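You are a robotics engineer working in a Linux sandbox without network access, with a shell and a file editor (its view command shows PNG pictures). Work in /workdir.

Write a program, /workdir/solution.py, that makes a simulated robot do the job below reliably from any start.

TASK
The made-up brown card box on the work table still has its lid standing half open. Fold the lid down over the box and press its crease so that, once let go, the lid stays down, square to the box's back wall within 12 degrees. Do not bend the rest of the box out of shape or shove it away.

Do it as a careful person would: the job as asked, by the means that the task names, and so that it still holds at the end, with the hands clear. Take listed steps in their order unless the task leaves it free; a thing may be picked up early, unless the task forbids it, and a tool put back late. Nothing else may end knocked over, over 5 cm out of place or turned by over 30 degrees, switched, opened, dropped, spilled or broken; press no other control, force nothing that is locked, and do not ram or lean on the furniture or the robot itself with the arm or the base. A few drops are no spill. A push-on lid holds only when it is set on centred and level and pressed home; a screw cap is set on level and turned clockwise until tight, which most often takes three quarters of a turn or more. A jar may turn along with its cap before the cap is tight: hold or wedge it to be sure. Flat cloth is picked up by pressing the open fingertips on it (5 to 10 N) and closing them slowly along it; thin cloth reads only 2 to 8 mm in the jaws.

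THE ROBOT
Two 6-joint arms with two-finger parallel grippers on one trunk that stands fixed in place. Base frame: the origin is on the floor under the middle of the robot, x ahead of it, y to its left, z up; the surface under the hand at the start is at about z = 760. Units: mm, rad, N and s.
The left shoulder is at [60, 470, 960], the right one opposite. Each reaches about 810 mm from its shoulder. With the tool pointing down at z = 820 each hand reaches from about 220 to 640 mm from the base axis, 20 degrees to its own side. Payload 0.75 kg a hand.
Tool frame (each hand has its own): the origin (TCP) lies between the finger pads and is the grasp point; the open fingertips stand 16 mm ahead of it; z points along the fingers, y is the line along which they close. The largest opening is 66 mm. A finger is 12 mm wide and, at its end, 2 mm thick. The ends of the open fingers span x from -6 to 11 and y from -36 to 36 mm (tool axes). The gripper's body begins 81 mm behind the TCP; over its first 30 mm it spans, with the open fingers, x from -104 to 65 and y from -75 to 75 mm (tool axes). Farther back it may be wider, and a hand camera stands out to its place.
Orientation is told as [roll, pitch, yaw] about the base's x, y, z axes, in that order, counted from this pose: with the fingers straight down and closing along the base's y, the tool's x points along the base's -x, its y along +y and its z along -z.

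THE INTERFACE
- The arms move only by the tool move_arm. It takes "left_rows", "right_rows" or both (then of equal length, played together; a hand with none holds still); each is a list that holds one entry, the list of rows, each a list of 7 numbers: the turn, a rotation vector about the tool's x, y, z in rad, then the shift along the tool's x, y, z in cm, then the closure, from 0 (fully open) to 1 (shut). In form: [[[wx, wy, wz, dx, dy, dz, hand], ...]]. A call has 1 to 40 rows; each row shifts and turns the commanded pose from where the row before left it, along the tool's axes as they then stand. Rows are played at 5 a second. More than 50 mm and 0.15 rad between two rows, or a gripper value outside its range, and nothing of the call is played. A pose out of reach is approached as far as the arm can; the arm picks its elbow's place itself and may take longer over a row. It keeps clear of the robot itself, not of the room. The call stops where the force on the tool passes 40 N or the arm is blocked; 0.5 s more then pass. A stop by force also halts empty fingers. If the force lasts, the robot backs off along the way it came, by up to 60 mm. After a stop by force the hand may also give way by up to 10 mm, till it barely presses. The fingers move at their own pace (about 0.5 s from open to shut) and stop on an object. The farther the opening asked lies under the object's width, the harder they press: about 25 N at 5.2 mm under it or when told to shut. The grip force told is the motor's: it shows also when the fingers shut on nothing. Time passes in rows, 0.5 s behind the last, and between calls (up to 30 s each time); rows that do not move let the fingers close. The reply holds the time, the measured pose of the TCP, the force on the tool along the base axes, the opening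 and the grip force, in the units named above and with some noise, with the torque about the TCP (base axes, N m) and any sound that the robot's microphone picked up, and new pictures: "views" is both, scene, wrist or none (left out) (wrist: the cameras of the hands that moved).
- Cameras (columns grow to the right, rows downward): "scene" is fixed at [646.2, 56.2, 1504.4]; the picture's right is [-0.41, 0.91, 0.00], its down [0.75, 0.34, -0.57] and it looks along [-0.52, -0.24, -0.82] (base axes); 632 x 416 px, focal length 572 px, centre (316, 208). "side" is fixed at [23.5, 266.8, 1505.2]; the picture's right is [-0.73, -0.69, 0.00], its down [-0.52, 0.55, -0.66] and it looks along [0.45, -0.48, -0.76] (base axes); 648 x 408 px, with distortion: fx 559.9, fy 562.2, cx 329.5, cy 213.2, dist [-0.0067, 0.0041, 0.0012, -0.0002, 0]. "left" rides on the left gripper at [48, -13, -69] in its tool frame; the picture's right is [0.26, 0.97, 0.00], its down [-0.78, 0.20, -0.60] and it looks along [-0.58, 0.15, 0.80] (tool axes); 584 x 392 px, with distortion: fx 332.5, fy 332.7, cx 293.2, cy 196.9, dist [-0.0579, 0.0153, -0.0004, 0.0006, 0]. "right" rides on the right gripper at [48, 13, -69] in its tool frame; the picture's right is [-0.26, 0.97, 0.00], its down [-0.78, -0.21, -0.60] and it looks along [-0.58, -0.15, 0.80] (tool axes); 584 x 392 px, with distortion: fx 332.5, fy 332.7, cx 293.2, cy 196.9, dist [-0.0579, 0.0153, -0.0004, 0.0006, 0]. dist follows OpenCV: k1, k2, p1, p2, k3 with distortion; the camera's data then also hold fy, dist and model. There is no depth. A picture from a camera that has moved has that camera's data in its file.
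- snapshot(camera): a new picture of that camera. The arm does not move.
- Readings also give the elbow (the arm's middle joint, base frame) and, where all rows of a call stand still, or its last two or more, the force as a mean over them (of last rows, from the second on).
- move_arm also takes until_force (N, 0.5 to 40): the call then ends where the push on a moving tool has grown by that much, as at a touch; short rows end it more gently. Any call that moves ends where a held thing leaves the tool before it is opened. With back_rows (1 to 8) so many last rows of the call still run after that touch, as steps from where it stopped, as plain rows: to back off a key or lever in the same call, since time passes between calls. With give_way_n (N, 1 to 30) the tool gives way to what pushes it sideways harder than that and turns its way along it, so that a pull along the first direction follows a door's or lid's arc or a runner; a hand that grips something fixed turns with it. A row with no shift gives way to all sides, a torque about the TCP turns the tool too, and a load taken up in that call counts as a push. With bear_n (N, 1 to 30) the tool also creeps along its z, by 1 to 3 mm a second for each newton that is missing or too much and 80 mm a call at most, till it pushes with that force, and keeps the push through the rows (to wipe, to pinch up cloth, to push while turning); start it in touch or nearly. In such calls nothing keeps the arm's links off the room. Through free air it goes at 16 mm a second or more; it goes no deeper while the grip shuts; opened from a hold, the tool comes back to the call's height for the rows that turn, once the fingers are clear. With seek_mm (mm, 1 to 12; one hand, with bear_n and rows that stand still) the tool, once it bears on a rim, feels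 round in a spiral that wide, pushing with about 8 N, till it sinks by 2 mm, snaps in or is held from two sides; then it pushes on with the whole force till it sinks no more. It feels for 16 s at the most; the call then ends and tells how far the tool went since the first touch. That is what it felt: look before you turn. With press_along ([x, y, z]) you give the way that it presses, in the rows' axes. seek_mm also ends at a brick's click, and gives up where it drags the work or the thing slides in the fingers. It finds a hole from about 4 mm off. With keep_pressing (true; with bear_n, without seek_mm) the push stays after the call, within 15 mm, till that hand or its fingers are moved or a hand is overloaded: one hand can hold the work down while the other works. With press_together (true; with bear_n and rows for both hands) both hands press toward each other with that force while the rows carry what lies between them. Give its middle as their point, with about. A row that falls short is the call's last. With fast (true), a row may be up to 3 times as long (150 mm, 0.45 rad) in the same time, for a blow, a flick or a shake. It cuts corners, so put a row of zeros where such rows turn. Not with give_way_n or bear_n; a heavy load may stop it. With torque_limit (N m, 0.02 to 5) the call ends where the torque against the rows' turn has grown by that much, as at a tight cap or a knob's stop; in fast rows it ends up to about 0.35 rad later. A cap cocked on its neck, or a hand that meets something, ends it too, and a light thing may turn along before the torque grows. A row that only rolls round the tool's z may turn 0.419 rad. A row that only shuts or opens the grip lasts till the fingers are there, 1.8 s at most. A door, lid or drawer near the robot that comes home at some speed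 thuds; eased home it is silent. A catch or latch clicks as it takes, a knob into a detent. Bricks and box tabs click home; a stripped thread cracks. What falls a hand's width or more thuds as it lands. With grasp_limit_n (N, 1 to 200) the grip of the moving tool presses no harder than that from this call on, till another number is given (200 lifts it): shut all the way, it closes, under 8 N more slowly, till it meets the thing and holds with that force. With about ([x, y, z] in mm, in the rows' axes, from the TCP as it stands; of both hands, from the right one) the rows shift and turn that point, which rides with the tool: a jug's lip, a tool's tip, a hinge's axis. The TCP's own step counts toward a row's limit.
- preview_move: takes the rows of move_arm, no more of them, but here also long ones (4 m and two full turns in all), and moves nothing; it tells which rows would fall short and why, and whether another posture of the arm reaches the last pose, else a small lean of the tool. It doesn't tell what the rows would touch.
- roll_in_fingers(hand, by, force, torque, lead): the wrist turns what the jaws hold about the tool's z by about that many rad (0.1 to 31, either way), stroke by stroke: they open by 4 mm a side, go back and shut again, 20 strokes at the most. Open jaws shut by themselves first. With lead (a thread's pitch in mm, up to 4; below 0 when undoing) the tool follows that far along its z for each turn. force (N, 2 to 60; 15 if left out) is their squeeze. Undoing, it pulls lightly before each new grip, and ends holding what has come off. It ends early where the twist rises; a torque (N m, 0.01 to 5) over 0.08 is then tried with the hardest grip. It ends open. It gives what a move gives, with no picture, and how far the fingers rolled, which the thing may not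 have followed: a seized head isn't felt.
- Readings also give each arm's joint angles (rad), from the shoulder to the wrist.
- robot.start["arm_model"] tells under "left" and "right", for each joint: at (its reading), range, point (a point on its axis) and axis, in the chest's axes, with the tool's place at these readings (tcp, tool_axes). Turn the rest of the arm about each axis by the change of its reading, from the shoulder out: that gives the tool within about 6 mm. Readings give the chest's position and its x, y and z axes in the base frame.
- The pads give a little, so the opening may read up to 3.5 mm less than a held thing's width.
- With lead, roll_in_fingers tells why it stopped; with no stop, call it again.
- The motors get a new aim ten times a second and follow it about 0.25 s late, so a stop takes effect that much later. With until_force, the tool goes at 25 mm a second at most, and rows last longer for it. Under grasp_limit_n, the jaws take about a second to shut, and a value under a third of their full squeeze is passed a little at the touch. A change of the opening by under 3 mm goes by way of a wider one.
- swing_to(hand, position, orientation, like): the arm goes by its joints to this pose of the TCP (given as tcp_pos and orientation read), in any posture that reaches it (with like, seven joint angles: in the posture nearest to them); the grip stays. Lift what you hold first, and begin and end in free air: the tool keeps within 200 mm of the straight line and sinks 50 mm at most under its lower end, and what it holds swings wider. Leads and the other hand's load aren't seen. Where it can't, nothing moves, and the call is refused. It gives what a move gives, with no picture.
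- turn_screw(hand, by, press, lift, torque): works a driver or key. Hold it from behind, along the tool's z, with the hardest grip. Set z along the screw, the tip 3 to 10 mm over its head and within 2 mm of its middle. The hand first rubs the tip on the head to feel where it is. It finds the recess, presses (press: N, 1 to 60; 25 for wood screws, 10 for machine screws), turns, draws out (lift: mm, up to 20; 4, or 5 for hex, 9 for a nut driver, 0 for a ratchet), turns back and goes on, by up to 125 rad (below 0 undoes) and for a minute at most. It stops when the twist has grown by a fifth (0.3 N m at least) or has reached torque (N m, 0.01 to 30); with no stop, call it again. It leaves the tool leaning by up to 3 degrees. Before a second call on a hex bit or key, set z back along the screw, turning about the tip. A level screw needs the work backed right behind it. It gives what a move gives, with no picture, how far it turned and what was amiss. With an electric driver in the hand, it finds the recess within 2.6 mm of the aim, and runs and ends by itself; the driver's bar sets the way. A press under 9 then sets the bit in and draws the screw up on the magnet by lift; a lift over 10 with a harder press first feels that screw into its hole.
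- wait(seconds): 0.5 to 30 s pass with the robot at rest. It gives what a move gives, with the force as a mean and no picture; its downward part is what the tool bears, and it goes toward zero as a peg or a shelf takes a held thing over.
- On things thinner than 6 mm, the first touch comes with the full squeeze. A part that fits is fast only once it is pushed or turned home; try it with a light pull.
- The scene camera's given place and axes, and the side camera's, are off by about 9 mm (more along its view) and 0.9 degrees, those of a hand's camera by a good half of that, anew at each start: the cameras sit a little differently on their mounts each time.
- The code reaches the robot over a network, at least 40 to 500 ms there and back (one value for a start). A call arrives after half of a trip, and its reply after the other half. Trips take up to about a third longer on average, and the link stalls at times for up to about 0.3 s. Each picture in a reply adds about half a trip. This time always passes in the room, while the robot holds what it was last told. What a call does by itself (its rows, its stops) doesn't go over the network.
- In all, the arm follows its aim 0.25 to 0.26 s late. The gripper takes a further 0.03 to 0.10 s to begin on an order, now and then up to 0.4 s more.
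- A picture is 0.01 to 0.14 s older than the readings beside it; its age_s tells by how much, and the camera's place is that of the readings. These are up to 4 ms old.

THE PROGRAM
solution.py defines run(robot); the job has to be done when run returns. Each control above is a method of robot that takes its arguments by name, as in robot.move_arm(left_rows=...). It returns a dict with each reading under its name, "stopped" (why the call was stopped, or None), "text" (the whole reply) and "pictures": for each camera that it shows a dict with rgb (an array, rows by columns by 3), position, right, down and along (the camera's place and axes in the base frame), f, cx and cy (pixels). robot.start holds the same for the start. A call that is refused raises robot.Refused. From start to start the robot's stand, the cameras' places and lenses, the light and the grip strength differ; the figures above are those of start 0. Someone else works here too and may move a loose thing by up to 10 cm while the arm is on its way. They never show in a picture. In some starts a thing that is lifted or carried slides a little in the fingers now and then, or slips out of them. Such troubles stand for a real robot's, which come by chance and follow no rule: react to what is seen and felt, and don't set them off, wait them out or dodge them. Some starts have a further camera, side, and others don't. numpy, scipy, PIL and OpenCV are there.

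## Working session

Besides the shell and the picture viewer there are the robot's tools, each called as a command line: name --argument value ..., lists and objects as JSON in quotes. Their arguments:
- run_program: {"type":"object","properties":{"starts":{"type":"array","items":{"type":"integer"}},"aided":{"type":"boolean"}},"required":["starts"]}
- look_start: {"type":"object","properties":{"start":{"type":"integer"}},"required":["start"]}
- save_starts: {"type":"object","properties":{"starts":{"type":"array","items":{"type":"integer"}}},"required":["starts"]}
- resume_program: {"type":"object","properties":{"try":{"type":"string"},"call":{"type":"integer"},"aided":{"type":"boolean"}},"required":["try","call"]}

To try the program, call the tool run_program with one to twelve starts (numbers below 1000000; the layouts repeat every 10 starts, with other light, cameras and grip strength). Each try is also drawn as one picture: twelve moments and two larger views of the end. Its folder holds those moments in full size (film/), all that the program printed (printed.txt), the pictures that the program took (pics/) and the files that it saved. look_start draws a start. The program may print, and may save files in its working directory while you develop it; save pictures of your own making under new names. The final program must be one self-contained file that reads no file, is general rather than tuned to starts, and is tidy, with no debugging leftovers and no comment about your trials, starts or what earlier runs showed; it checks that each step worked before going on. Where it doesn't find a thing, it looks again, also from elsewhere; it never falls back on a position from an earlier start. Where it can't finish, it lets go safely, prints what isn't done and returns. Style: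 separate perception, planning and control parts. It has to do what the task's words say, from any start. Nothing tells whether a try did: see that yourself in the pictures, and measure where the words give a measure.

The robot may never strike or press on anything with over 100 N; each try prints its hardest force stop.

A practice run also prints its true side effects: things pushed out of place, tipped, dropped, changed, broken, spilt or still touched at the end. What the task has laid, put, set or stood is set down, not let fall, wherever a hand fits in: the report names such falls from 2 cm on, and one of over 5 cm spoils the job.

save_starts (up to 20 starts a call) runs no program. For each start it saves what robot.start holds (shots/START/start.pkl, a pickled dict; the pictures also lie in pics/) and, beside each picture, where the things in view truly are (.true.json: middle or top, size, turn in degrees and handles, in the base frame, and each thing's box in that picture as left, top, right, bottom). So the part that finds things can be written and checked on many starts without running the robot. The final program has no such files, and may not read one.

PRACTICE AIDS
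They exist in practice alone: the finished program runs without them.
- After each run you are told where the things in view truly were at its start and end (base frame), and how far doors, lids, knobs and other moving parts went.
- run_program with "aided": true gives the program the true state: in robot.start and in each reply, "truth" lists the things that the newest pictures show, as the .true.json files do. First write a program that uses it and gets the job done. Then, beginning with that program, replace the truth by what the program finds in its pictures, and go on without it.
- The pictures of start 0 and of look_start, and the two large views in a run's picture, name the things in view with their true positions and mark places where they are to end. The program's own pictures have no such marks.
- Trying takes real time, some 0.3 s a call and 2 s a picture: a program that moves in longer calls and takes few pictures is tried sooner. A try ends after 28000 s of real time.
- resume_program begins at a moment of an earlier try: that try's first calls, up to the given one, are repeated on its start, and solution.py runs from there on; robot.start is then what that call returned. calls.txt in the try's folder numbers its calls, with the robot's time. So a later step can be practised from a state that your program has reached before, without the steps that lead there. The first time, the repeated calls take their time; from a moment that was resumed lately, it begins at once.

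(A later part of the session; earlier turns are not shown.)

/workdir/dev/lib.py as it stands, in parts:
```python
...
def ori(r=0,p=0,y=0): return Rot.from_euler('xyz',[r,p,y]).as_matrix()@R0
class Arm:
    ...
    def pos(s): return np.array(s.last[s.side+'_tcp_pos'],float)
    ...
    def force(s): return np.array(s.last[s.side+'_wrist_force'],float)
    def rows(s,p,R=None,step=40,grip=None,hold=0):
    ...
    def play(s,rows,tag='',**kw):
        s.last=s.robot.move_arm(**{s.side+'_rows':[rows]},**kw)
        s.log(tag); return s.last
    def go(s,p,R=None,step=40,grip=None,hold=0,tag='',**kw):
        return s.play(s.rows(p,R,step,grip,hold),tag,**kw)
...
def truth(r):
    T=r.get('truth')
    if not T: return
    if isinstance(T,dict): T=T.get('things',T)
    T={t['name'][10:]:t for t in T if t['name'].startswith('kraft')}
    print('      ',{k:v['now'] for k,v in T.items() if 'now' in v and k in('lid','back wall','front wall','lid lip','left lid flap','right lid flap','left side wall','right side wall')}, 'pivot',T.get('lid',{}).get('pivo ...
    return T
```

View /workdir/runs/003_start0/film.png

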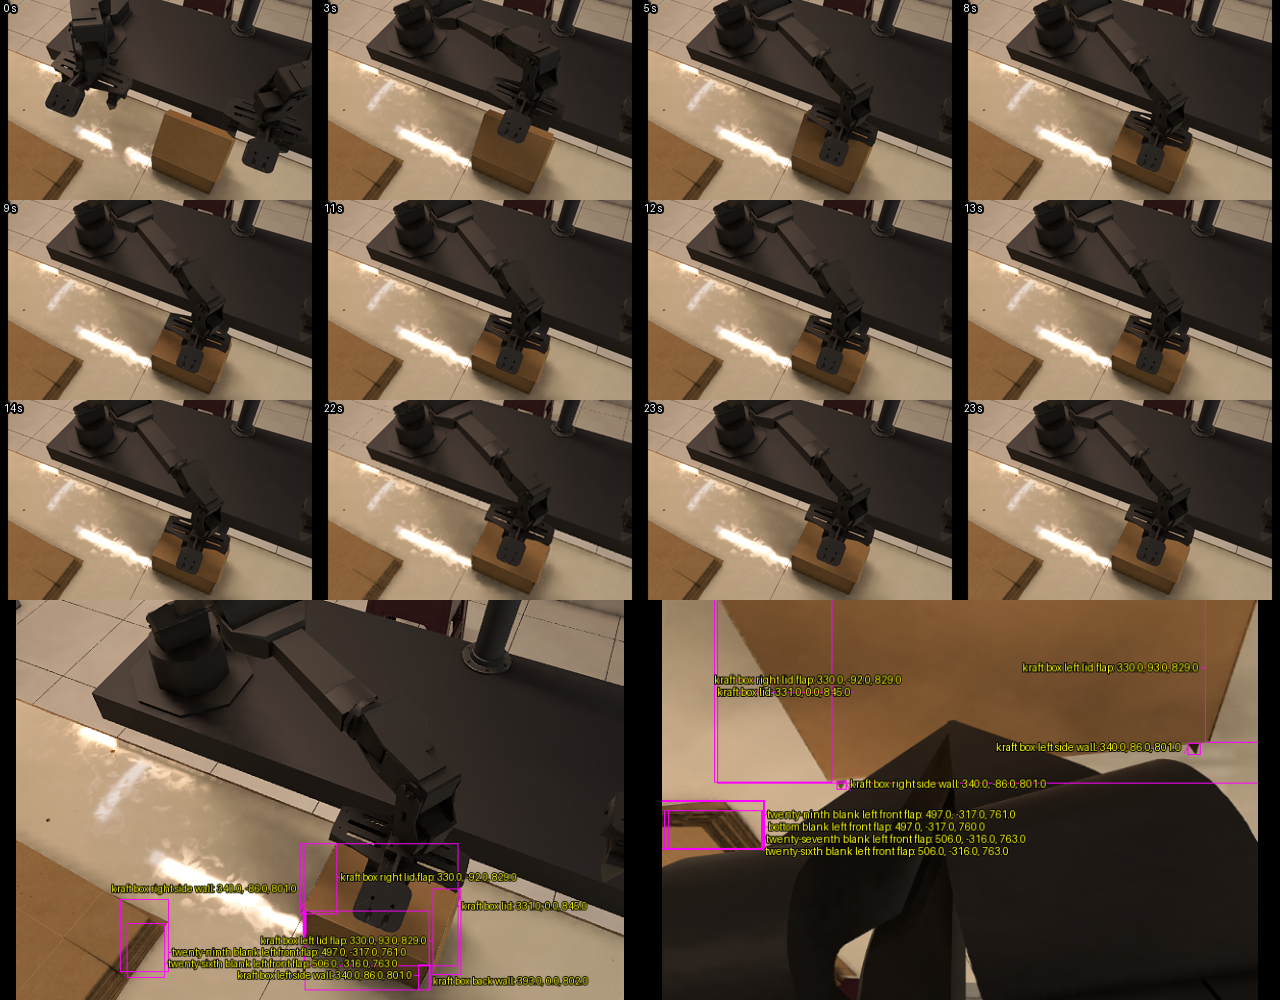

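```bash
cd /workdir; cat runs/003_start0/printed.txt | cut -c1-330; cat runs/003_start0/calls.txt | cut -c1-200; ls runs/003_start0 runs/003_start0/*/
```

```text
       {'lid': 39.1, 'left lid flap': 77.0, 'lid lip': 79.4, 'left side wall': 90.0, 'right lid flap': 77.0, 'front wall': 91.2, 'back wall': 94.9, 'right side wall': 90.0} pivot [389.0, 0.0, 843.0] [0.0, -1.0, 0.0] lip [308.0, 0.0, 927.0] base [339.0, 0.0, 760.0]
[park] t=1.6 left cmd [ 300.  250. 1030.] pos [ 301.5  246.5 1025.1] ori [0.  0.1 0.1] F [ 10.1 -11.7   2.6] stop None
[over] t=3.5 right cmd [ 340.    0. 1000.] pos [ 338.9    1.1 1005.2] ori [ 0.3 -0.5 -0.1] F [-12.8 -22.5  -9.1] stop None
       {'lid': 39.1, 'lid lip': 79.4, 'right lid flap': 77.0, 'left lid flap': 77.0, 'back wall': 94.9, 'front wall': 91.2, 'right side wall': 90.0, 'left side wall': 90.0} pivot [389.0, 0.0, 843.0] [0.0, -1.0, 0.0] lip [308.0, 0.0, 927.0] base [339.0, 0.0, 760.0]
time: 3.5
left_tcp_pos: [301.4, 247.6, 1025.0]
left_orientation: [0.002, 0.004, 0.0]
left_wrist_force: [9.6, -9.7, 0.9]
left_torque: [-0.17, -0.26, 0.05]
left_finger_gap: 66.0
left_finger_force: 0.0
left_joint angles: [0.744, -0.093, 0.0, 1.796, 0.002, 1.443, 0.742]
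left_elbow: [83.7, 452.2, 1262.7]
right_tcp_pos: [338.9, 1.1, 1005.2]
right_orientation: [0.005, -0.009, -0.002]
right_wrist_force: [-12.8, -22.5, -9.1]
right_torque: [0.17, -0.1, 0.01]
right_finger_gap: 0.2
right_finger_force: 19.7
right_joint angles: [1.038, 0.794, 0.0, 0.515, -0.003, 1.822, 1.038]
right_elbow: [192.2, -250.3, 1130.0]
right joints allow a turn about the tool's z of: [1.92, -4.014]
chest position: [0.0, -0.0, 959.9]
chest axes: [[1.0, 0.0, 0.0], [0.0, 1.0, 0.0], [0.0, 0.0, 1.0]]
[near] t=4.6 right cmd [340.   0. 925.] pos [340.7   3.1 910.7] ori [-1.6  0.6  0. ] F [15.  27.4  1. ] stop None
       {'lid': 39.5, 'lid lip': 79.4, 'left lid flap': 77.0, 'right lid flap': 77.0, 'back wall': 94.8, 'front wall': 91.2, 'left side wall': 90.0, 'right side wall': 90.0} pivot [389.0, 0.0, 843.0] [0.0, -1.0, 0.0] lip [308.0, 0.0, 926.0] base [339.0, 0.0, 760.0]
[down] t=6.2 right cmd [340.   0. 910.] pos [340.5   0.3 895.6] ori [-1.5  0.6  0. ] F [12.5 23.7  1.8] stop None
       {'lid': 50.9, 'lid lip': 79.3, 'right lid flap': 77.0, 'left lid flap': 77.0, 'back wall': 95.7, 'front wall': 91.2, 'right side wall': 90.0, 'left side wall': 90.0} pivot [388.0, 0.0, 843.0] [0.0, -1.0, 0.0] lip [291.0, 0.0, 907.0] base [339.0, 0.0, 760.0]
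[down] t=7.8 right cmd [340.   0. 895.] pos [339.6  -0.9 881. ] ori [-1.5  0.5  0. ] F [12.5 21.5 -0.3] stop None
       {'lid': 64.1, 'lid lip': 79.3, 'back wall': 95.7, 'right lid flap': 77.0, 'front wall': 91.2, 'left lid flap': 77.0, 'right side wall': 90.0, 'left side wall': 90.0} pivot [388.0, 0.0, 843.0] [0.0, -1.0, 0.0] lip [279.0, 0.0, 883.0] base [339.0, 0.0, 760.0]
[down] t=9.3 right cmd [340.   0. 880.] pos [339.8  -0.3 871.9] ori [-1.1  0.3  0. ] F [10.6 17.4  1.2] stop None
       {'lid': 73.8, 'lid lip': 79.2, 'back wall': 95.7, 'front wall': 91.2, 'right lid flap': 77.0, 'left lid flap': 77.0, 'right side wall': 90.0, 'left side wall': 90.0} pivot [388.0, 0.0, 843.0] [0.0, -1.0, 0.0] lip [274.0, 0.0, 864.0] base [339.0, 0.0, 760.0]
[down] t=10.7 right cmd [340.   0. 870.] pos [339.6  -0.9 864. ] ori [-0.8  0.1  0. ] F [ 9.  13.6  2.5] stop None
       {'lid': 82.9, 'back wall': 95.7, 'lid lip': 79.2, 'front wall': 91.2, 'right lid flap': 77.0, 'left lid flap': 77.0, 'right side wall': 90.0, 'left side wall': 90.0} pivot [388.0, 0.0, 843.0] [0.0, -1.0, 0.0] lip [272.0, 0.0, 846.0] base [339.0, 0.0, 760.0]
[down] t=11.9 right cmd [340.   0. 862.] pos [340.6   0.6 861.8] ori [-0.3 -0.2  0. ] F [ 8.2 14.   7.2] stop None
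       {'lid': 85.1, 'back wall': 95.6, 'lid lip': 79.1, 'front wall': 91.3, 'right lid flap': 77.0, 'left lid flap': 77.0, 'right side wall': 90.0, 'left side wall': 90.0} pivot [388.0, 0.0, 843.0] [0.0, -1.0, 0.0] lip [272.0, 0.0, 842.0] base [339.0, 0.0, 760.0]
[down] t=13.1 right cmd [340.   0. 856.] pos [341.1   0.9 861.6] ori [ 0.  -0.5  0.1] F [ 9.  14.8 11.9] stop None
       {'lid': 85.3, 'back wall': 95.3, 'lid lip': 79.1, 'front wall': 91.5, 'right lid flap': 77.0, 'left lid flap': 77.0, 'right side wall': 90.0, 'left side wall': 90.0} pivot [389.0, 0.0, 843.0] [0.0, -1.0, 0.0] lip [272.0, 0.0, 842.0] base [339.0, 0.0, 760.0]
[down] t=14.2 right cmd [340.   0. 850.] pos [341.9   1.5 861.5] ori [ 0.4 -0.7  0.1] F [ 6.8 13.1 15.8] stop None
       {'lid': 85.5, 'back wall': 95.2, 'lid lip': 79.1, 'front wall': 91.5, 'right lid flap': 77.0, 'left lid flap': 77.0, 'right side wall': 90.0, 'left side wall': 90.0} pivot [389.0, 1.0, 843.0] [0.0, -1.0, 0.0] lip [273.0, 1.0, 842.0] base [340.0, 1.0, 760.0]
[up] t=16.6 right cmd [340.   0. 930.] pos [339.5  -3.  907.4] ori [-2.1  0.8  0. ] F [-0.9 -1.2 -7.5] stop None
       {'lid': 82.7, 'lid lip': 79.1, 'back wall': 95.7, 'right lid flap': 77.0, 'front wall': 91.0, 'left lid flap': 77.0, 'right side wall': 90.0, 'left side wall': 90.0} pivot [389.0, 0.0, 843.0] [0.0, -1.0, 0.0] lip [273.0, 0.0, 847.0] base [340.0, 0.0, 760.0]
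       {'lid': 82.7, 'lid lip': 79.1, 'back wall': 95.7, 'right lid flap': 77.0, 'front wall': 91.0, 'left lid flap': 77.0, 'right side wall': 90.0, 'left side wall': 90.0} pivot [389.0, 0.0, 843.0] [0.0, -1.0, 0.0] lip [273.0, 0.0, 847.0] base [340.0, 0.0, 760.0]
1 1.6 s move_arm
2 3.5 s move_arm
3 4.6 s move_arm
4 6.2 s move_arm
5 7.8 s move_arm
6 9.3 s move_arm
7 10.7 s move_arm
8 11.9 s move_arm
9 13.1 s move_arm
10 14.2 s move_arm
11 16.6 s move_arm
12 22.4 s wait
13 22.6 s snapshot
runs/003_start0:
calls.txt
film
film.png
pics
printed.txt
solution.py

runs/003_start0/film/:
00_0s.png
01_3s.png
02_5s.png
03_8s.png
04_9s.png
05_11s.png
06_12s.png
07_13s.png
08_14s.png
09_22s.png
10_23s.png
11_23s.png

runs/003_start0/pics/:
000_left.json
000_left.png
000_right.json
000_right.png
000_scene.json
000_scene.png
000_side.json
000_side.png
002_scene.json
002_scene.png
003_scene.json
003_scene.png
004_scene.json
004_scene.png
005_scene.json
005_scene.png
006_scene.json
006_scene.png
007_scene.json
007_scene.png
008_scene.json
008_scene.png
009_scene.json
009_scene.png
010_scene.json
010_scene.png
011_scene.json
011_scene.png
014_scene.json
014_scene.png
```

```bash
cd /workdir; cat > dev/e2.py <<'E'
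def run(robot):
    T=truth(robot.start); y=T['lid']['pivot'][1]
    L=Arm(robot,'left'); R=Arm(robot,'right')
    L.go([300,250,1030],ori(),tag='park')
    R.go([340,y,1000],ori(),grip=1,tag='over')
    R.go([340,y,930],tag='near')
    for zz in (885,874):
        R.go([340,y,zz],step=4,tag='down',views='scene')
        R.go([340,y,960],step=10,tag='up',views='scene')
    R.go([340,y,930],step=10,tag='near')
    R.go([340,y,868],step=4,tag='down',views='scene')
    R.go([340,y,960],step=10,tag='up',views='scene')
    r=robot.wait(seconds=30); truth(robot.snapshot(camera='scene'))
    R.go([378,y,900],step=10,tag='near')
    for zz in (870,862,855,848,840):
        R.go([378,y,zz],step=4,hold=3,tag='crease',views='scene')
        R.go([378,y,915],step=10,tag='up',views='scene')
    r=robot.wait(seconds=30); truth(robot.snapshot(camera='scene'))
E
cat dev/lib.py dev/e2.py > solution.py
```

```text
(no output)
```

run_program --starts '[1]' --aided true

```text
start 1: the program ran to its end; ended at 129 s after 25 calls; force stops 0; side effects: none; picture: runs/004_start1/film.png
truly, at the start (base frame, mm): kraft box lid middle [349.0, -100.0, 885.0], turned to 39.1 degrees (shut 90.0, open 0.0); kraft box left lid flap middle [338.0, -8.0, 874.0], turned to 77.0 degrees (shut 90.0, open 0.0); kraft box lid lip middle [293.0, -100.0, 917.0], turned to 79.4 degrees (shut 90.0, open 0.0); kraft box left side wall middle [339.0, -14.0, 801.0], turned to 90.0 degrees (shut 90.0, open 0.0); kraft box left back flap middle [376.0, -16.0, 801.0], turned to 94.0 degrees (shut 90.0, open 0.0); kraft box left front flap middle [325.0, -15.0, 801.0], turned to 90.0 degrees (shut 90.0, open 0.0); kraft box back wall middle [393.0, -100.0, 802.0], turned to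 94.9 degrees (shut 90.0, open 0.0); kraft box front wall middle [283.0, -100.0, 801.0], turned to 91.2 degrees (shut 90.0, open 0.0); kraft box right lid flap middle [338.0, -192.0, 874.0], turned to 77.0 degrees (shut 90.0, open 0.0); kraft box right lip tab middle [302.0, -187.0, 903.0], turned to 90.0 degrees (shut 90.0, open 0.0); kraft box middle [339.0, -100.0, 760.0], turned -90.0 degrees; top blank left front flap middle [506.0, -438.0, 783.0], turned to -0.0 degrees (shut 90.0, open 0.0); second blank left front flap middle [506.0, -438.0, 782.0], turned to -0.0 degrees (shut 90.0, open 0.0); third blank left front flap middle [507.0, -437.0, 781.0], turned to -0.0 degrees (shut 90.0, open 0.0); fourth blank left front flap middle [506.0, -437.0, 781.0], turned to -0.0 degrees (shut 90.0, open 0.0); fifth blank left front flap middle [507.0, -436.0, 780.0], turned to -0.0 degrees (shut 90.0, open 0.0)
truly, at the end (base frame, mm): kraft box lid middle [321.0, -111.0, 843.0], turned to 84.9 degrees (shut 90.0, open 0.0); kraft box back wall middle [383.0, -111.0, 802.0], turned to 95.7 degrees (shut 90.0, open 0.0); kraft box left lid flap middle [321.0, -18.0, 827.0], turned to 77.0 degrees (shut 90.0, open 0.0); kraft box left back flap middle [366.0, -27.0, 800.0], turned to 94.0 degrees (shut 90.0, open 0.0); kraft box left side wall middle [330.0, -25.0, 801.0], turned to 90.0 degrees (shut 90.0, open 0.0); kraft box left front flap middle [316.0, -26.0, 801.0], turned to 90.0 degrees (shut 90.0, open 0.0); kraft box right lid flap middle [321.0, -203.0, 827.0], turned to 77.0 degrees (shut 90.0, open 0.0); kraft box lid lip middle [259.0, -111.0, 824.0], turned to 79.0 degrees (shut 90.0, open 0.0); kraft box front wall middle [274.0, -111.0, 801.0],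 turned to 91.5 degrees (shut 90.0, open 0.0); kraft box right side wall middle [330.0, -197.0, 801.0], turned to 90.0 degrees (shut 90.0, open 0.0); kraft box middle [330.0, -111.0, 760.0], turned -90.0 degrees; kraft box right lip tab middle [275.0, -198.0, 821.0], turned to 90.0 degrees (shut 90.0, open 0.0); bottom blank left front flap middle [497.0, -416.0, 760.0], turned to 0.0 degrees (shut 90.0, open 0.0); twenty-ninth blank left front flap middle [498.0, -417.0, 761.0], turned to 0.0 degrees (shut 90.0, open 0.0); twenty-sixth blank left front flap middle [506.0, -416.0, 763.0], turned to 0.0 degrees (shut 90.0, open 0.0); twenty-seventh blank left front flap middle [506.0, -416.0, 763.0], turned to 0.0 degrees (shut 90.0, open 0.0)
truly, parts that move: kraft box lid turns from 90 (shut) to 0 (open) degrees: 39.1 at the start, 39.1 to 87.8 on the way, 84.9 at the end; kraft box left lid flap turns from 90 (shut) to 0 (open) degrees: 77 at the start, 77 to 77 on the way, 77 at the end; kraft box lid lip turns from 90 (shut) to 0 (open) degrees: 79.4 at the start, 79 to 79.4 on the way, 79 at the end; kraft box left side wall turns from 90 (shut) to 0 (open) degrees: 90 at the start, 90 to 90 on the way, 90 at the end; kraft box left back flap turns from 90 (shut) to 0 (open) degrees: 94 at the start, 94 to 94 on the way, 94 at the end; kraft box left front flap turns from 90 (shut) to 0 (open) degrees: 90 at the start, 89.9 to 90 on the way, 90 at the end; kraft box back wall turns from 90 (shut) to 0 (open) degrees: 94.9 at the start, 93 to 95.8 on the way, 95.7 at the end; kraft box front wall turns from 90 (shut) to 0 (open) degrees: 91.2 at the start, 90.8 to 91.5 on the way, 91.5 at the end
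84.8, 'back wall': 95.8, 'left lid flap': 77.0, 'left side wall': 90.0, 'front wall': 91.1, 'right lid flap': 77.0, 'right side wall': 90.0, 'lid lip': 79.1} pivot [386.0, -102.0, 843.0] [0.0, -1.0, 0.0] lip [270.0, -102.0, 842.0] base [338.0, -102.0, 760.0]
[up] t=81.4 right cmd [ 378. -100.  915.] pos [ 376.8 -103.5  895.5] ori [-2.2  1.2 -0.1] F [-1.5 -0.9 -8.6] stop None
       {'lid': 82.2, 'back wall': 95.7, 'left lid flap': 77.0, 'right lid flap': 77.0, 'lid lip': 79.1, 'left side wall': 90.0, 'front wall': 91.1, 'right side wall': 90.0} pivot [383.0, -106.0, 843.0] [0.0, -1.0, 0.0] lip [267.0, -106.0, 848.0] base [334.0, -106.0, 760.0]
[crease] t=86.4 right cmd [ 378. -100.  848.] pos [382.7 -98.1 859.3] ori [ 0.3 -1.  -0.1] F [ 4.9  6.  15.7] stop None
       {'lid': 85.7, 'back wall': 95.0, 'left lid flap': 77.0, 'left side wall': 90.0, 'front wall': 91.5, 'right lid flap': 77.0, 'right side wall': 90.0, 'lid lip': 79.1} pivot [385.0, -105.0, 843.0] [0.0, -1.0, 0.0] lip [269.0, -105.0, 842.0] base [335.0, -105.0, 760.0]
[up] t=88.8 right cmd [ 378. -100.  915.] pos [ 377.  -103.7  896.8] ori [-2.1  1.2 -0.1] F [-2.  -0.5 -8.9] stop None
       {'lid': 82.9, 'back wall': 95.7, 'left lid flap': 77.0, 'left side wall': 90.0, 'right lid flap': 77.0, 'lid lip': 79.1, 'front wall': 90.8, 'right side wall': 90.0} pivot [380.0, -109.0, 843.0] [0.0, -1.0, 0.0] lip [264.0, -109.0, 846.0] base [331.0, -109.0, 760.0]
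[crease] t=94.3 right cmd [ 378. -100.  840.] pos [385.4 -98.5 859.5] ori [ 0.9 -1.8 -0.1] F [ 6.1  6.1 20.2] stop None
       {'lid': 87.8, 'back wall': 93.0, 'left lid flap': 77.0, 'left side wall': 90.0, 'front wall': 91.5, 'right lid flap': 77.0, 'lid lip': 79.0, 'right side wall': 90.0} pivot [385.0, -108.0, 843.0] [0.0, -1.0, 0.0] lip [269.0, -108.0, 842.0] base [332.0, -108.0, 760.0]
[up] t=97.0 right cmd [ 378. -100.  915.] pos [ 377.3 -103.2  897.2] ori [-2.1  1.2 -0.1] F [-2.2 -2.2 -8.4] stop None
       {'lid': 84.9, 'back wall': 95.7, 'left lid flap': 77.0, 'left side wall': 90.0, 'right lid flap': 77.0, 'lid lip': 79.0, 'front wall': 91.5, 'right side wall': 90.0} pivot [379.0, -111.0, 843.0] [0.0, -1.0, 0.0] lip [263.0, -111.0, 842.0] base [330.0, -111.0, 760.0]
       {'lid': 84.9, 'back wall': 95.7, 'left lid flap': 77.0, 'left side wall': 90.0, 'right lid flap': 77.0, 'lid lip': 79.0, 'front wall': 91.5, 'right side wall': 90.0} pivot [379.0, -111.0, 843.0] [0.0, -1.0, 0.0] lip [263.0, -111.0, 842.0] base [330.0, -111.0, 760.0]
```

```bash
cd /workdir; cat $(ls -d runs/* | tail -1)/printed.txt | cut -c1-330
```

```text
       {'lid': 39.1, 'left lid flap': 77.0, 'lid lip': 79.4, 'left side wall': 90.0, 'back wall': 94.9, 'front wall': 91.2, 'right lid flap': 77.0} pivot [389.0, -100.0, 843.0] [0.0, -1.0, 0.0] lip [308.0, -100.0, 927.0] base [339.0, -100.0, 760.0]
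[park] t=2.1 left cmd [ 300.  250. 1030.] pos [ 300.9  247.  1028. ] ori [-0.1  0.4 -0.1] F [ 10.7 -10.9   3.1] stop None
[over] t=4.4 right cmd [ 340. -100. 1000.] pos [ 340.4 -102.8 1001. ] ori [-0.5 -0.3 -0.1] F [-11.1 -15.7  -6.5] stop None
[near] t=5.7 right cmd [ 340. -100.  930.] pos [342.3 -99.  937.2] ori [-0.1 -0.6 -0.1] F [2.5 3.  5.6] stop None
[down] t=8.9 right cmd [ 340. -100.  885.] pos [342.  -99.3 890.7] ori [ 0.  -0.6 -0.1] F [3.2 3.2 6.4] stop None
       {'lid': 55.2, 'lid lip': 79.3, 'left lid flap': 77.0, 'back wall': 95.7, 'right lid flap': 77.0, 'front wall': 91.2, 'left side wall': 90.0, 'right side wall': 90.0} pivot [388.0, -100.0, 843.0] [0.0, -1.0, 0.0] lip [286.0, -100.0, 900.0] base [339.0, -100.0, 760.0]
[up] t=11.6 right cmd [ 340. -100.  960.] pos [ 339.5 -102.8  942.1] ori [-2.2  1.  -0.1] F [-0.4 -1.5 -9.1] stop None
       {'lid': 54.0, 'lid lip': 79.3, 'left lid flap': 77.0, 'right lid flap': 77.0, 'back wall': 95.7, 'front wall': 91.1, 'left side wall': 90.0, 'right side wall': 90.0} pivot [387.0, -101.0, 843.0] [0.0, -1.0, 0.0] lip [287.0, -101.0, 902.0] base [339.0, -101.0, 760.0]
[down] t=17.1 right cmd [ 340. -100.  874.] pos [342.4 -99.1 879.5] ori [-0.1 -0.6 -0.1] F [3.6 4.  6. ] stop None
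       {'lid': 64.5, 'lid lip': 79.3, 'back wall': 95.7, 'left lid flap': 77.0, 'front wall': 91.1, 'right lid flap': 77.0, 'left side wall': 90.0, 'right side wall': 90.0} pivot [387.0, -101.0, 843.0] [0.0, -1.0, 0.0] lip [278.0, -101.0, 883.0] base [339.0, -101.0, 760.0]
[up] t=19.9 right cmd [ 340. -100.  960.] pos [ 339.9 -102.   942.4] ori [-2.2  1.  -0.1] F [-1.7 -0.7 -8.7] stop None
       {'lid': 62.6, 'lid lip': 79.2, 'left lid flap': 77.0, 'right lid flap': 77.0, 'back wall': 95.7, 'front wall': 91.1, 'left side wall': 90.0, 'right side wall': 90.0} pivot [387.0, -101.0, 843.0] [0.0, -1.0, 0.0] lip [279.0, -101.0, 886.0] base [338.0, -101.0, 760.0]
[near] t=21.5 right cmd [ 340. -100.  930.] pos [341.8 -99.5 929.5] ori [-0.6 -0.2 -0.1] F [5.8 7.3 5.1] stop None
[down] t=25.6 right cmd [ 340. -100.  868.] pos [342.9 -98.1 874.2] ori [ 0.1 -0.7  0. ] F [2.8 3.7 5.5] stop None
       {'lid': 69.4, 'lid lip': 79.2, 'back wall': 95.7, 'left lid flap': 77.0, 'front wall': 91.1, 'right lid flap': 77.0, 'left side wall': 90.0, 'right side wall': 90.0} pivot [387.0, -101.0, 843.0] [0.0, -1.0, 0.0] lip [275.0, -101.0, 873.0] base [338.0, -101.0, 760.0]
[up] t=28.7 right cmd [ 340. -100.  960.] pos [ 338.9 -103.3  942.9] ori [-2.2  0.9 -0.1] F [ 0.  -2.  -8.8] stop None
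       {'lid': 68.1, 'lid lip': 79.2, 'left lid flap': 77.0, 'right lid flap': 77.0, 'back wall': 95.7, 'front wall': 91.1, 'left side wall': 90.0, 'right side wall': 90.0} pivot [386.0, -102.0, 843.0] [0.0, -1.0, 0.0] lip [275.0, -102.0, 876.0] base [338.0, -102.0, 760.0]
       {'lid': 68.1, 'lid lip': 79.2, 'left lid flap': 77.0, 'right lid flap': 77.0, 'back wall': 95.7, 'front wall': 91.1, 'left side wall': 90.0, 'right side wall': 90.0} pivot [386.0, -102.0, 843.0] [0.0, -1.0, 0.0] lip [275.0, -102.0, 876.0] base [338.0, -102.0, 760.0]
[near] t=62.7 right cmd [ 378. -100.  900.] pos [ 376.9 -102.4  900.8] ori [-0.8 -0.1 -0.1] F [-13.  -13.8  -0.3] stop None
[crease] t=65.8 right cmd [ 378. -100.  870.] pos [380.2 -99.2 874.8] ori [ 0.  -0.7  0. ] F [2.6 3.9 6.6] stop None
       {'lid': 68.1, 'back wall': 95.7, 'left lid flap': 77.0, 'lid lip': 79.2, 'right lid flap': 77.0, 'left side wall': 90.0, 'front wall': 91.1, 'right side wall': 90.0} pivot [386.0, -102.0, 843.0] [0.0, -1.0, 0.0] lip [275.0, -102.0, 876.0] base [338.0, -102.0, 760.0]
[up] t=67.8 right cmd [ 378. -100.  915.] pos [ 376.5 -103.4  895.7] ori [-2.2  1.2 -0.1] F [-2.2 -2.1 -9. ] stop None
       {'lid': 68.1, 'back wall': 95.7, 'lid lip': 79.2, 'left lid flap': 77.0, 'right lid flap': 77.0, 'left side wall': 90.0, 'front wall': 91.1, 'right side wall': 90.0} pivot [386.0, -102.0, 843.0] [0.0, -1.0, 0.0] lip [275.0, -102.0, 876.0] base [338.0, -102.0, 760.0]
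[crease] t=72.3 right cmd [ 378. -100.  862.] pos [380.9 -98.7 867.1] ori [-0.1 -0.6  0. ] F [2.1 2.  6.2] stop None
       {'lid': 68.1, 'back wall': 95.7, 'left lid flap': 77.0, 'left side wall': 90.0, 'lid lip': 79.2, 'right lid flap': 77.0, 'front wall': 91.1, 'right side wall': 90.0} pivot [386.0, -102.0, 843.0] [0.0, -1.0, 0.0] lip [275.0, -102.0, 876.0] base [338.0, -102.0, 760.0]
[up] t=74.5 right cmd [ 378. -100.  915.] pos [ 377.4 -102.9  894.3] ori [-2.2  1.2 -0.1] F [-1.5 -1.9 -9.6] stop None
       {'lid': 68.1, 'back wall': 95.7, 'left lid flap': 77.0, 'lid lip': 79.2, 'right lid flap': 77.0, 'left side wall': 90.0, 'front wall': 91.1, 'right side wall': 90.0} pivot [386.0, -102.0, 843.0] [0.0, -1.0, 0.0] lip [275.0, -102.0, 876.0] base [338.0, -102.0, 760.0]
[crease] t=79.1 right cmd [ 378. -100.  855.] pos [380.9 -99.2 859.7] ori [ 0.  -0.7 -0.1] F [3.  4.2 8.7] stop None
       {'lid': 84.8, 'back wall': 95.8, 'left lid flap': 77.0, 'left side wall': 90.0, 'front wall': 91.1, 'right lid flap': 77.0, 'right side wall': 90.0, 'lid lip': 79.1} pivot [386.0, -102.0, 843.0] [0.0, -1.0, 0.0] lip [270.0, -102.0, 842.0] base [338.0, -102.0, 760.0]
[up] t=81.4 right cmd [ 378. -100.  915.] pos [ 376.8 -103.5  895.5] ori [-2.2  1.2 -0.1] F [-1.5 -0.9 -8.6] stop None
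       {'lid': 82.2, 'back wall': 95.7, 'left lid flap': 77.0, 'right lid flap': 77.0, 'lid lip': 79.1, 'left side wall': 90.0, 'front wall': 91.1, 'right side wall': 90.0} pivot [383.0, -106.0, 843.0] [0.0, -1.0, 0.0] lip [267.0, -106.0, 848.0] base [334.0, -106.0, 760.0]
[crease] t=86.4 right cmd [ 378. -100.  848.] pos [382.7 -98.1 859.3] ori [ 0.3 -1.  -0.1] F [ 4.9  6.  15.7] stop None
       {'lid': 85.7, 'back wall': 95.0, 'left lid flap': 77.0, 'left side wall': 90.0, 'front wall': 91.5, 'right lid flap': 77.0, 'right side wall': 90.0, 'lid lip': 79.1} pivot [385.0, -105.0, 843.0] [0.0, -1.0, 0.0] lip [269.0, -105.0, 842.0] base [335.0, -105.0, 760.0]
[up] t=88.8 right cmd [ 378. -100.  915.] pos [ 377.  -103.7  896.8] ori [-2.1  1.2 -0.1] F [-2.  -0.5 -8.9] stop None
       {'lid': 82.9, 'back wall': 95.7, 'left lid flap': 77.0, 'left side wall': 90.0, 'right lid flap': 77.0, 'lid lip': 79.1, 'front wall': 90.8, 'right side wall': 90.0} pivot [380.0, -109.0, 843.0] [0.0, -1.0, 0.0] lip [264.0, -109.0, 846.0] base [331.0, -109.0, 760.0]
[crease] t=94.3 right cmd [ 378. -100.  840.] pos [385.4 -98.5 859.5] ori [ 0.9 -1.8 -0.1] F [ 6.1  6.1 20.2] stop None
       {'lid': 87.8, 'back wall': 93.0, 'left lid flap': 77.0, 'left side wall': 90.0, 'front wall': 91.5, 'right lid flap': 77.0, 'lid lip': 79.0, 'right side wall': 90.0} pivot [385.0, -108.0, 843.0] [0.0, -1.0, 0.0] lip [269.0, -108.0, 842.0] base [332.0, -108.0, 760.0]
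[up] t=97.0 right cmd [ 378. -100.  915.] pos [ 377.3 -103.2  897.2] ori [-2.1  1.2 -0.1] F [-2.2 -2.2 -8.4] stop None
       {'lid': 84.9, 'back wall': 95.7, 'left lid flap': 77.0, 'left side wall': 90.0, 'right lid flap': 77.0, 'lid lip': 79.0, 'front wall': 91.5, 'right side wall': 90.0} pivot [379.0, -111.0, 843.0] [0.0, -1.0, 0.0] lip [263.0, -111.0, 842.0] base [330.0, -111.0, 760.0]
       {'lid': 84.9, 'back wall': 95.7, 'left lid flap': 77.0, 'left side wall': 90.0, 'right lid flap': 77.0, 'lid lip': 79.0, 'front wall': 91.5, 'right side wall': 90.0} pivot [379.0, -111.0, 843.0] [0.0, -1.0, 0.0] lip [263.0, -111.0, 842.0] base [330.0, -111.0, 760.0]
```

```bash
cd /workdir; cat >> dev/lib.py <<'E'
def cam_in_tool(robot,side):
    p=robot.start['pictures'][side]; R=ori(*robot.start[side+'_orientation']); t=np.array(robot.start[side+'_tcp_pos'])
    return R.T@(p['position']-t), R.T@np.array([p['right'],p['down'],p['along']]).T
def look_pose(robot,side,target,az,tilt=50,dist=290,row=-14):
    pc,Rc=cam_in_tool(robot,side)
    az=np.radians(az); tl=np.radians(tilt)
    h=np.array([np.cos(az),np.sin(az),0]); d=h*np.sin(tl)+np.array([0,0,-np.cos(tl)])
    a=tl-np.radians(row)
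    along=h*np.sin(a)+np.array([0,0,-np.cos(a)]); right=np.array([-h[1],h[0],0]); down=np.cross(along,right)
    R=np.array([right,down,along]).T@Rc.T
    return np.array(target)-d*dist-R@pc, R
def shoulder(a,mm,step=4,hold=0,tag='',**kw):
    S=np.array([60,470 if a.side=='left' else -470,960.]); r=a.p-S; r[2]=0; L=np.linalg.norm(r); ax=np.cross(r/L,[0,0,1])
    n=int(np.ceil(abs(mm)/step)); rows=[]
    for i in range(n):
        Q=Rot.from_rotvec(ax*mm/L/n).as_matrix(); rows+=a.rows(S+Q@(a.p-S),Q@a.R,step=50)
    return a.play(rows+[[0,0,0,0,0,0,a.grip]]*hold,tag,**kw)
SAVED=[]
def keep(tag,r):
    SAVED.append((tag,r)); pickle.dump(SAVED,open('data.pkl','wb'))
E
cat > dev/e3.py <<'E'
def run(robot):
    T=truth(robot.start); y=T['lid']['pivot'][1]; keep('start',dict(robot.start))
    L=Arm(robot,'left'); R=Arm(robot,'right')
    L.go([300,300,1050],ori(),tag='park')
    p,Rl=look_pose(robot,'right',[339,y,820],55)
    keep('look',R.go(p,Rl,hold=2,tag='look',views='both'))
    R.go([260,y-50,1020],ori(),tag='via')
    keep('front',R.go([250,y,1020],ori(),hold=2,tag='front',views='wrist'))
    R.go([340,y,1000],tag='over')
    keep('over',R.go([340,y,950],step=10,hold=2,tag='near',views='both'))
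    R.go([340,y,875],step=5,tag='down')
    z0=R.pos()[2];f0=R.force()[2]
    for i in range(10):
        R.go(R.p-[0,0,4],step=2,tag='step')
        if R.force()[2]>f0+6: break
    keep('touch',robot.snapshot(camera='right')); truth(robot.snapshot(camera='scene'))
    zc=R.pos()[2]
    shoulder(R,60,step=10,tag='lift',views='scene')
    for dy,dep in ((0,14),(-40,14),(40,20)):
        R.go([378,y+dy,zc+60],ori(),step=15,tag='over')
        keep('hover',R.go([378,y+dy,zc+12],step=6,hold=1,tag='hover',views='both'))
        lag=R.pos()[2]-R.p[2]
        R.go([378,y+dy,zc-lag],step=3,tag='touch',views='scene')
        shoulder(R,-dep,step=3,hold=15,tag='press',views='both'); keep('press',R.last)
        shoulder(R,45+dep,step=10,tag='lift',views='scene')
    R.go([300,y-30,1000],ori(),tag='via')
    keep('look2',R.go(p,Rl,hold=2,tag='look',views='both'))
E
cat dev/lib.py dev/e3.py > solution.py
```

```text
(no output)
```

run_program --starts '[2]' --aided true

```text
start 2: the program ran to its end; ended at 70 s after 34 calls; force stops 0; side effects: none; picture: runs/005_start2/film.png
truly, at the start (base frame, mm): kraft box lid middle [349.0, -50.0, 885.0], turned to 39.1 degrees (shut 90.0, open 0.0); kraft box right lip tab middle [302.0, -137.0, 903.0], turned to 90.0 degrees (shut 90.0, open 0.0); kraft box left lid flap middle [338.0, 42.0, 874.0], turned to 77.0 degrees (shut 90.0, open 0.0); kraft box right lid flap middle [338.0, -142.0, 874.0], turned to 77.0 degrees (shut 90.0, open 0.0); kraft box lid lip middle [293.0, -50.0, 917.0], turned to 79.4 degrees (shut 90.0, open 0.0); kraft box left side wall middle [339.0, 36.0, 801.0], turned to 90.0 degrees (shut 90.0, open 0.0); kraft box left front flap middle [325.0, 35.0, 801.0], turned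 to 90.0 degrees (shut 90.0, open 0.0); kraft box right side wall middle [339.0, -136.0, 801.0], turned to 90.0 degrees (shut 90.0, open 0.0); kraft box right front flap middle [324.0, -135.0, 801.0], turned to 90.0 degrees (shut 90.0, open 0.0); kraft box left back flap middle [376.0, 33.0, 801.0], turned to 94.0 degrees (shut 90.0, open 0.0); kraft box back wall middle [393.0, -50.0, 802.0], turned to 94.9 degrees (shut 90.0, open 0.0); kraft box front wall middle [283.0, -50.0, 801.0], turned to 91.2 degrees (shut 90.0, open 0.0); kraft box middle [339.0, -50.0, 760.0], turned -90.0 degrees; top blank left front flap middle [505.0, -388.0, 783.0], turned to -0.0 degrees (shut 90.0, open 0.0); second blank left front flap middle [506.0, -388.0, 782.0], turned to -0.0 degrees (shut 90.0, open 0.0); third blank left front flap middle [507.0, -387.0, 781.0], turned to -0.0 degrees (shut 90.0, open 0.0)
truly, at the end (base frame, mm): kraft box lid middle [333.0, -46.0, 845.0], turned to 82.6 degrees (shut 90.0, open 0.0); kraft box right lip tab middle [286.0, -134.0, 825.0], turned to 90.0 degrees (shut 90.0, open 0.0); kraft box right lid flap middle [333.0, -139.0, 829.0], turned to 77.0 degrees (shut 90.0, open 0.0); kraft box right front flap middle [328.0, -131.0, 801.0], turned to 90.0 degrees (shut 90.0, open 0.0); kraft box right side wall middle [342.0, -132.0, 801.0], turned to 90.0 degrees (shut 90.0, open 0.0); kraft box lid lip middle [271.0, -47.0, 829.0], turned to 79.0 degrees (shut 90.0, open 0.0); kraft box front wall middle [286.0, -47.0, 801.0], turned to 91.3 degrees (shut 90.0, open 0.0); kraft box back wall middle [395.0, -46.0, 802.0], turned to 95.7 degrees (shut 90.0, open 0.0); kraft box left lid flap middle [332.0, 46.0, 829.0], turned to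 77.0 degrees (shut 90.0, open 0.0); kraft box left side wall middle [341.0, 40.0, 801.0], turned to 90.0 degrees (shut 90.0, open 0.0); kraft box left back flap middle [378.0, 37.0, 800.0], turned to 94.0 degrees (shut 90.0, open 0.0); twenty-ninth blank left front flap middle [497.0, -367.0, 761.0], turned to 0.0 degrees (shut 90.0, open 0.0); twenty-sixth blank left front flap middle [506.0, -366.0, 763.0], turned to 0.0 degrees (shut 90.0, open 0.0); nineteenth blank left front flap middle [507.0, -373.0, 769.0], turned to -0.0 degrees (shut 90.0, open 0.0); top blank left front flap middle [505.0, -388.0, 783.0], turned to -0.0 degrees (shut 90.0, open 0.0); eleventh blank left front flap middle [507.0, -380.0, 775.0], turned to -0.0 degrees (shut 90.0, open 0.0)
truly, parts that move: kraft box lid turns from 90 (shut) to 0 (open) degrees: 39.1 at the start, 39.1 to 85.4 on the way, 82.6 at the end; kraft box right lip tab turns from 90 (shut) to 0 (open) degrees: 90 at the start, 90 to 90 on the way, 90 at the end; kraft box left lid flap turns from 90 (shut) to 0 (open) degrees: 77 at the start, 77 to 77 on the way, 77 at the end; kraft box right lid flap turns from 90 (shut) to 0 (open) degrees: 77 at the start, 77 to 77 on the way, 77 at the end; kraft box lid lip turns from 90 (shut) to 0 (open) degrees: 79.4 at the start, 79 to 79.4 on the way, 79 at the end; kraft box left side wall turns from 90 (shut) to 0 (open) degrees: 90 at the start, 90 to 90 on the way, 90 at the end; kraft box left front flap turns from 90 (shut) to 0 (open) degrees: 90 at the start, 90 to 90 on the way, 90 at the end; kraft box right side wall turns from 90 (shut) to 0 (open) degrees: 90 at the start, 90 to 90 on the way, 90 at the end
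.0, 842.0] base None
[lift] t=51.7 right cmd [382.9 -84.1 899.2] pos [381.8 -85.8 882.1] ori [ 2.3 -2.2  0. ] F [ 5.7  5.7 -6.4] stop None
       {'lid': 82.7, 'right lid flap': 77.0, 'back wall': 95.7, 'right side wall': 90.0, 'lid lip': 79.0, 'front wall': 91.4, 'left lid flap': 77.0, 'left side wall': 90.0} pivot [390.0, -47.0, 843.0] [0.0, -1.0, 0.0] lip [274.0, -47.0, 847.0] base None
[over] t=53.6 right cmd [378.  -10.  920.2] pos [380.  -11.1 921.9] ori [-0.1 -0.2  0. ] F [-17.1 -24.9  -4.6] stop None
[hover] t=56.1 right cmd [378.  -10.  872.2] pos [380.5  -8.9 878.7] ori [ 0.3 -0.4  0. ] F [3.5 4.5 5.8] stop None
       {'lid': 82.7, 'back wall': 95.7, 'left lid flap': 77.0, 'left side wall': 90.0, 'lid lip': 79.0, 'front wall': 91.4, 'right lid flap': 77.0, 'right side wall': 90.0} pivot [390.0, -47.0, 843.0] [0.0, -1.0, 0.0] lip [274.0, -47.0, 847.0] base None
[touch] t=58.3 right cmd [378.  -10.  853.7] pos [380.4  -8.3 861. ] ori [ 0.3 -0.4  0. ] F [3.9 4.8 6.8] stop None
       {'lid': 84.3, 'back wall': 95.7, 'left lid flap': 77.0, 'left side wall': 90.0, 'front wall': 91.4, 'lid lip': 79.0, 'right lid flap': 77.0, 'right side wall': 90.0} pivot [390.0, -47.0, 843.0] [0.0, -1.0, 0.0] lip [274.0, -47.0, 843.0] base None
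[press] t=63.4 right cmd [375.6 -13.4 833.8] pos [381.1  -7.  859.9] ori [ 0.6 -0.6  0. ] F [-11.5 -17.7  15.1] stop None
       {'lid': 84.7, 'back wall': 95.9, 'left lid flap': 77.0, 'left side wall': 90.0, 'front wall': 91.1, 'lid lip': 79.0, 'right side wall': 90.0, 'right lid flap': 77.0} pivot [391.0, -46.0, 843.0] [0.0, -1.0, 0.0] lip [274.0, -46.0, 842.0] base None
[lift] t=65.6 right cmd [381.9  -4.4 899.5] pos [382.9  -6.  880.1] ori [ 1.9 -1.7  0. ] F [16.6 24.6 -1.5] stop None
       {'lid': 82.6, 'back wall': 95.7, 'left lid flap': 77.0, 'left side wall': 90.0, 'lid lip': 79.0, 'front wall': 91.3, 'right lid flap': 77.0, 'right side wall': 90.0} pivot [391.0, -46.0, 843.0] [0.0, -1.0, 0.0] lip [274.0, -47.0, 847.0] base None
[via] t=67.1 right cmd [ 300.  -80. 1000.] pos [303.  -75.7 989.3] ori [-0.9  0.1 -0.2] F [12.1 17.1  2.7] stop None
[look] t=70.2 right cmd [ 255.8 -170.5  967.7] pos [ 257.3 -168.8  963.3] ori [ -7.9 -25.5  71.8] F [ 6.4 13.2  1.6] stop None
       {'lid': 82.6, 'right lid flap': 77.0, 'right side wall': 90.0, 'lid lip': 79.0, 'front wall': 91.3, 'back wall': 95.7, 'left lid flap': 77.0, 'left side wall': 90.0} pivot [391.0, -46.0, 843.0] [0.0, -1.0, 0.0] lip [274.0, -47.0, 847.0] base None
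```

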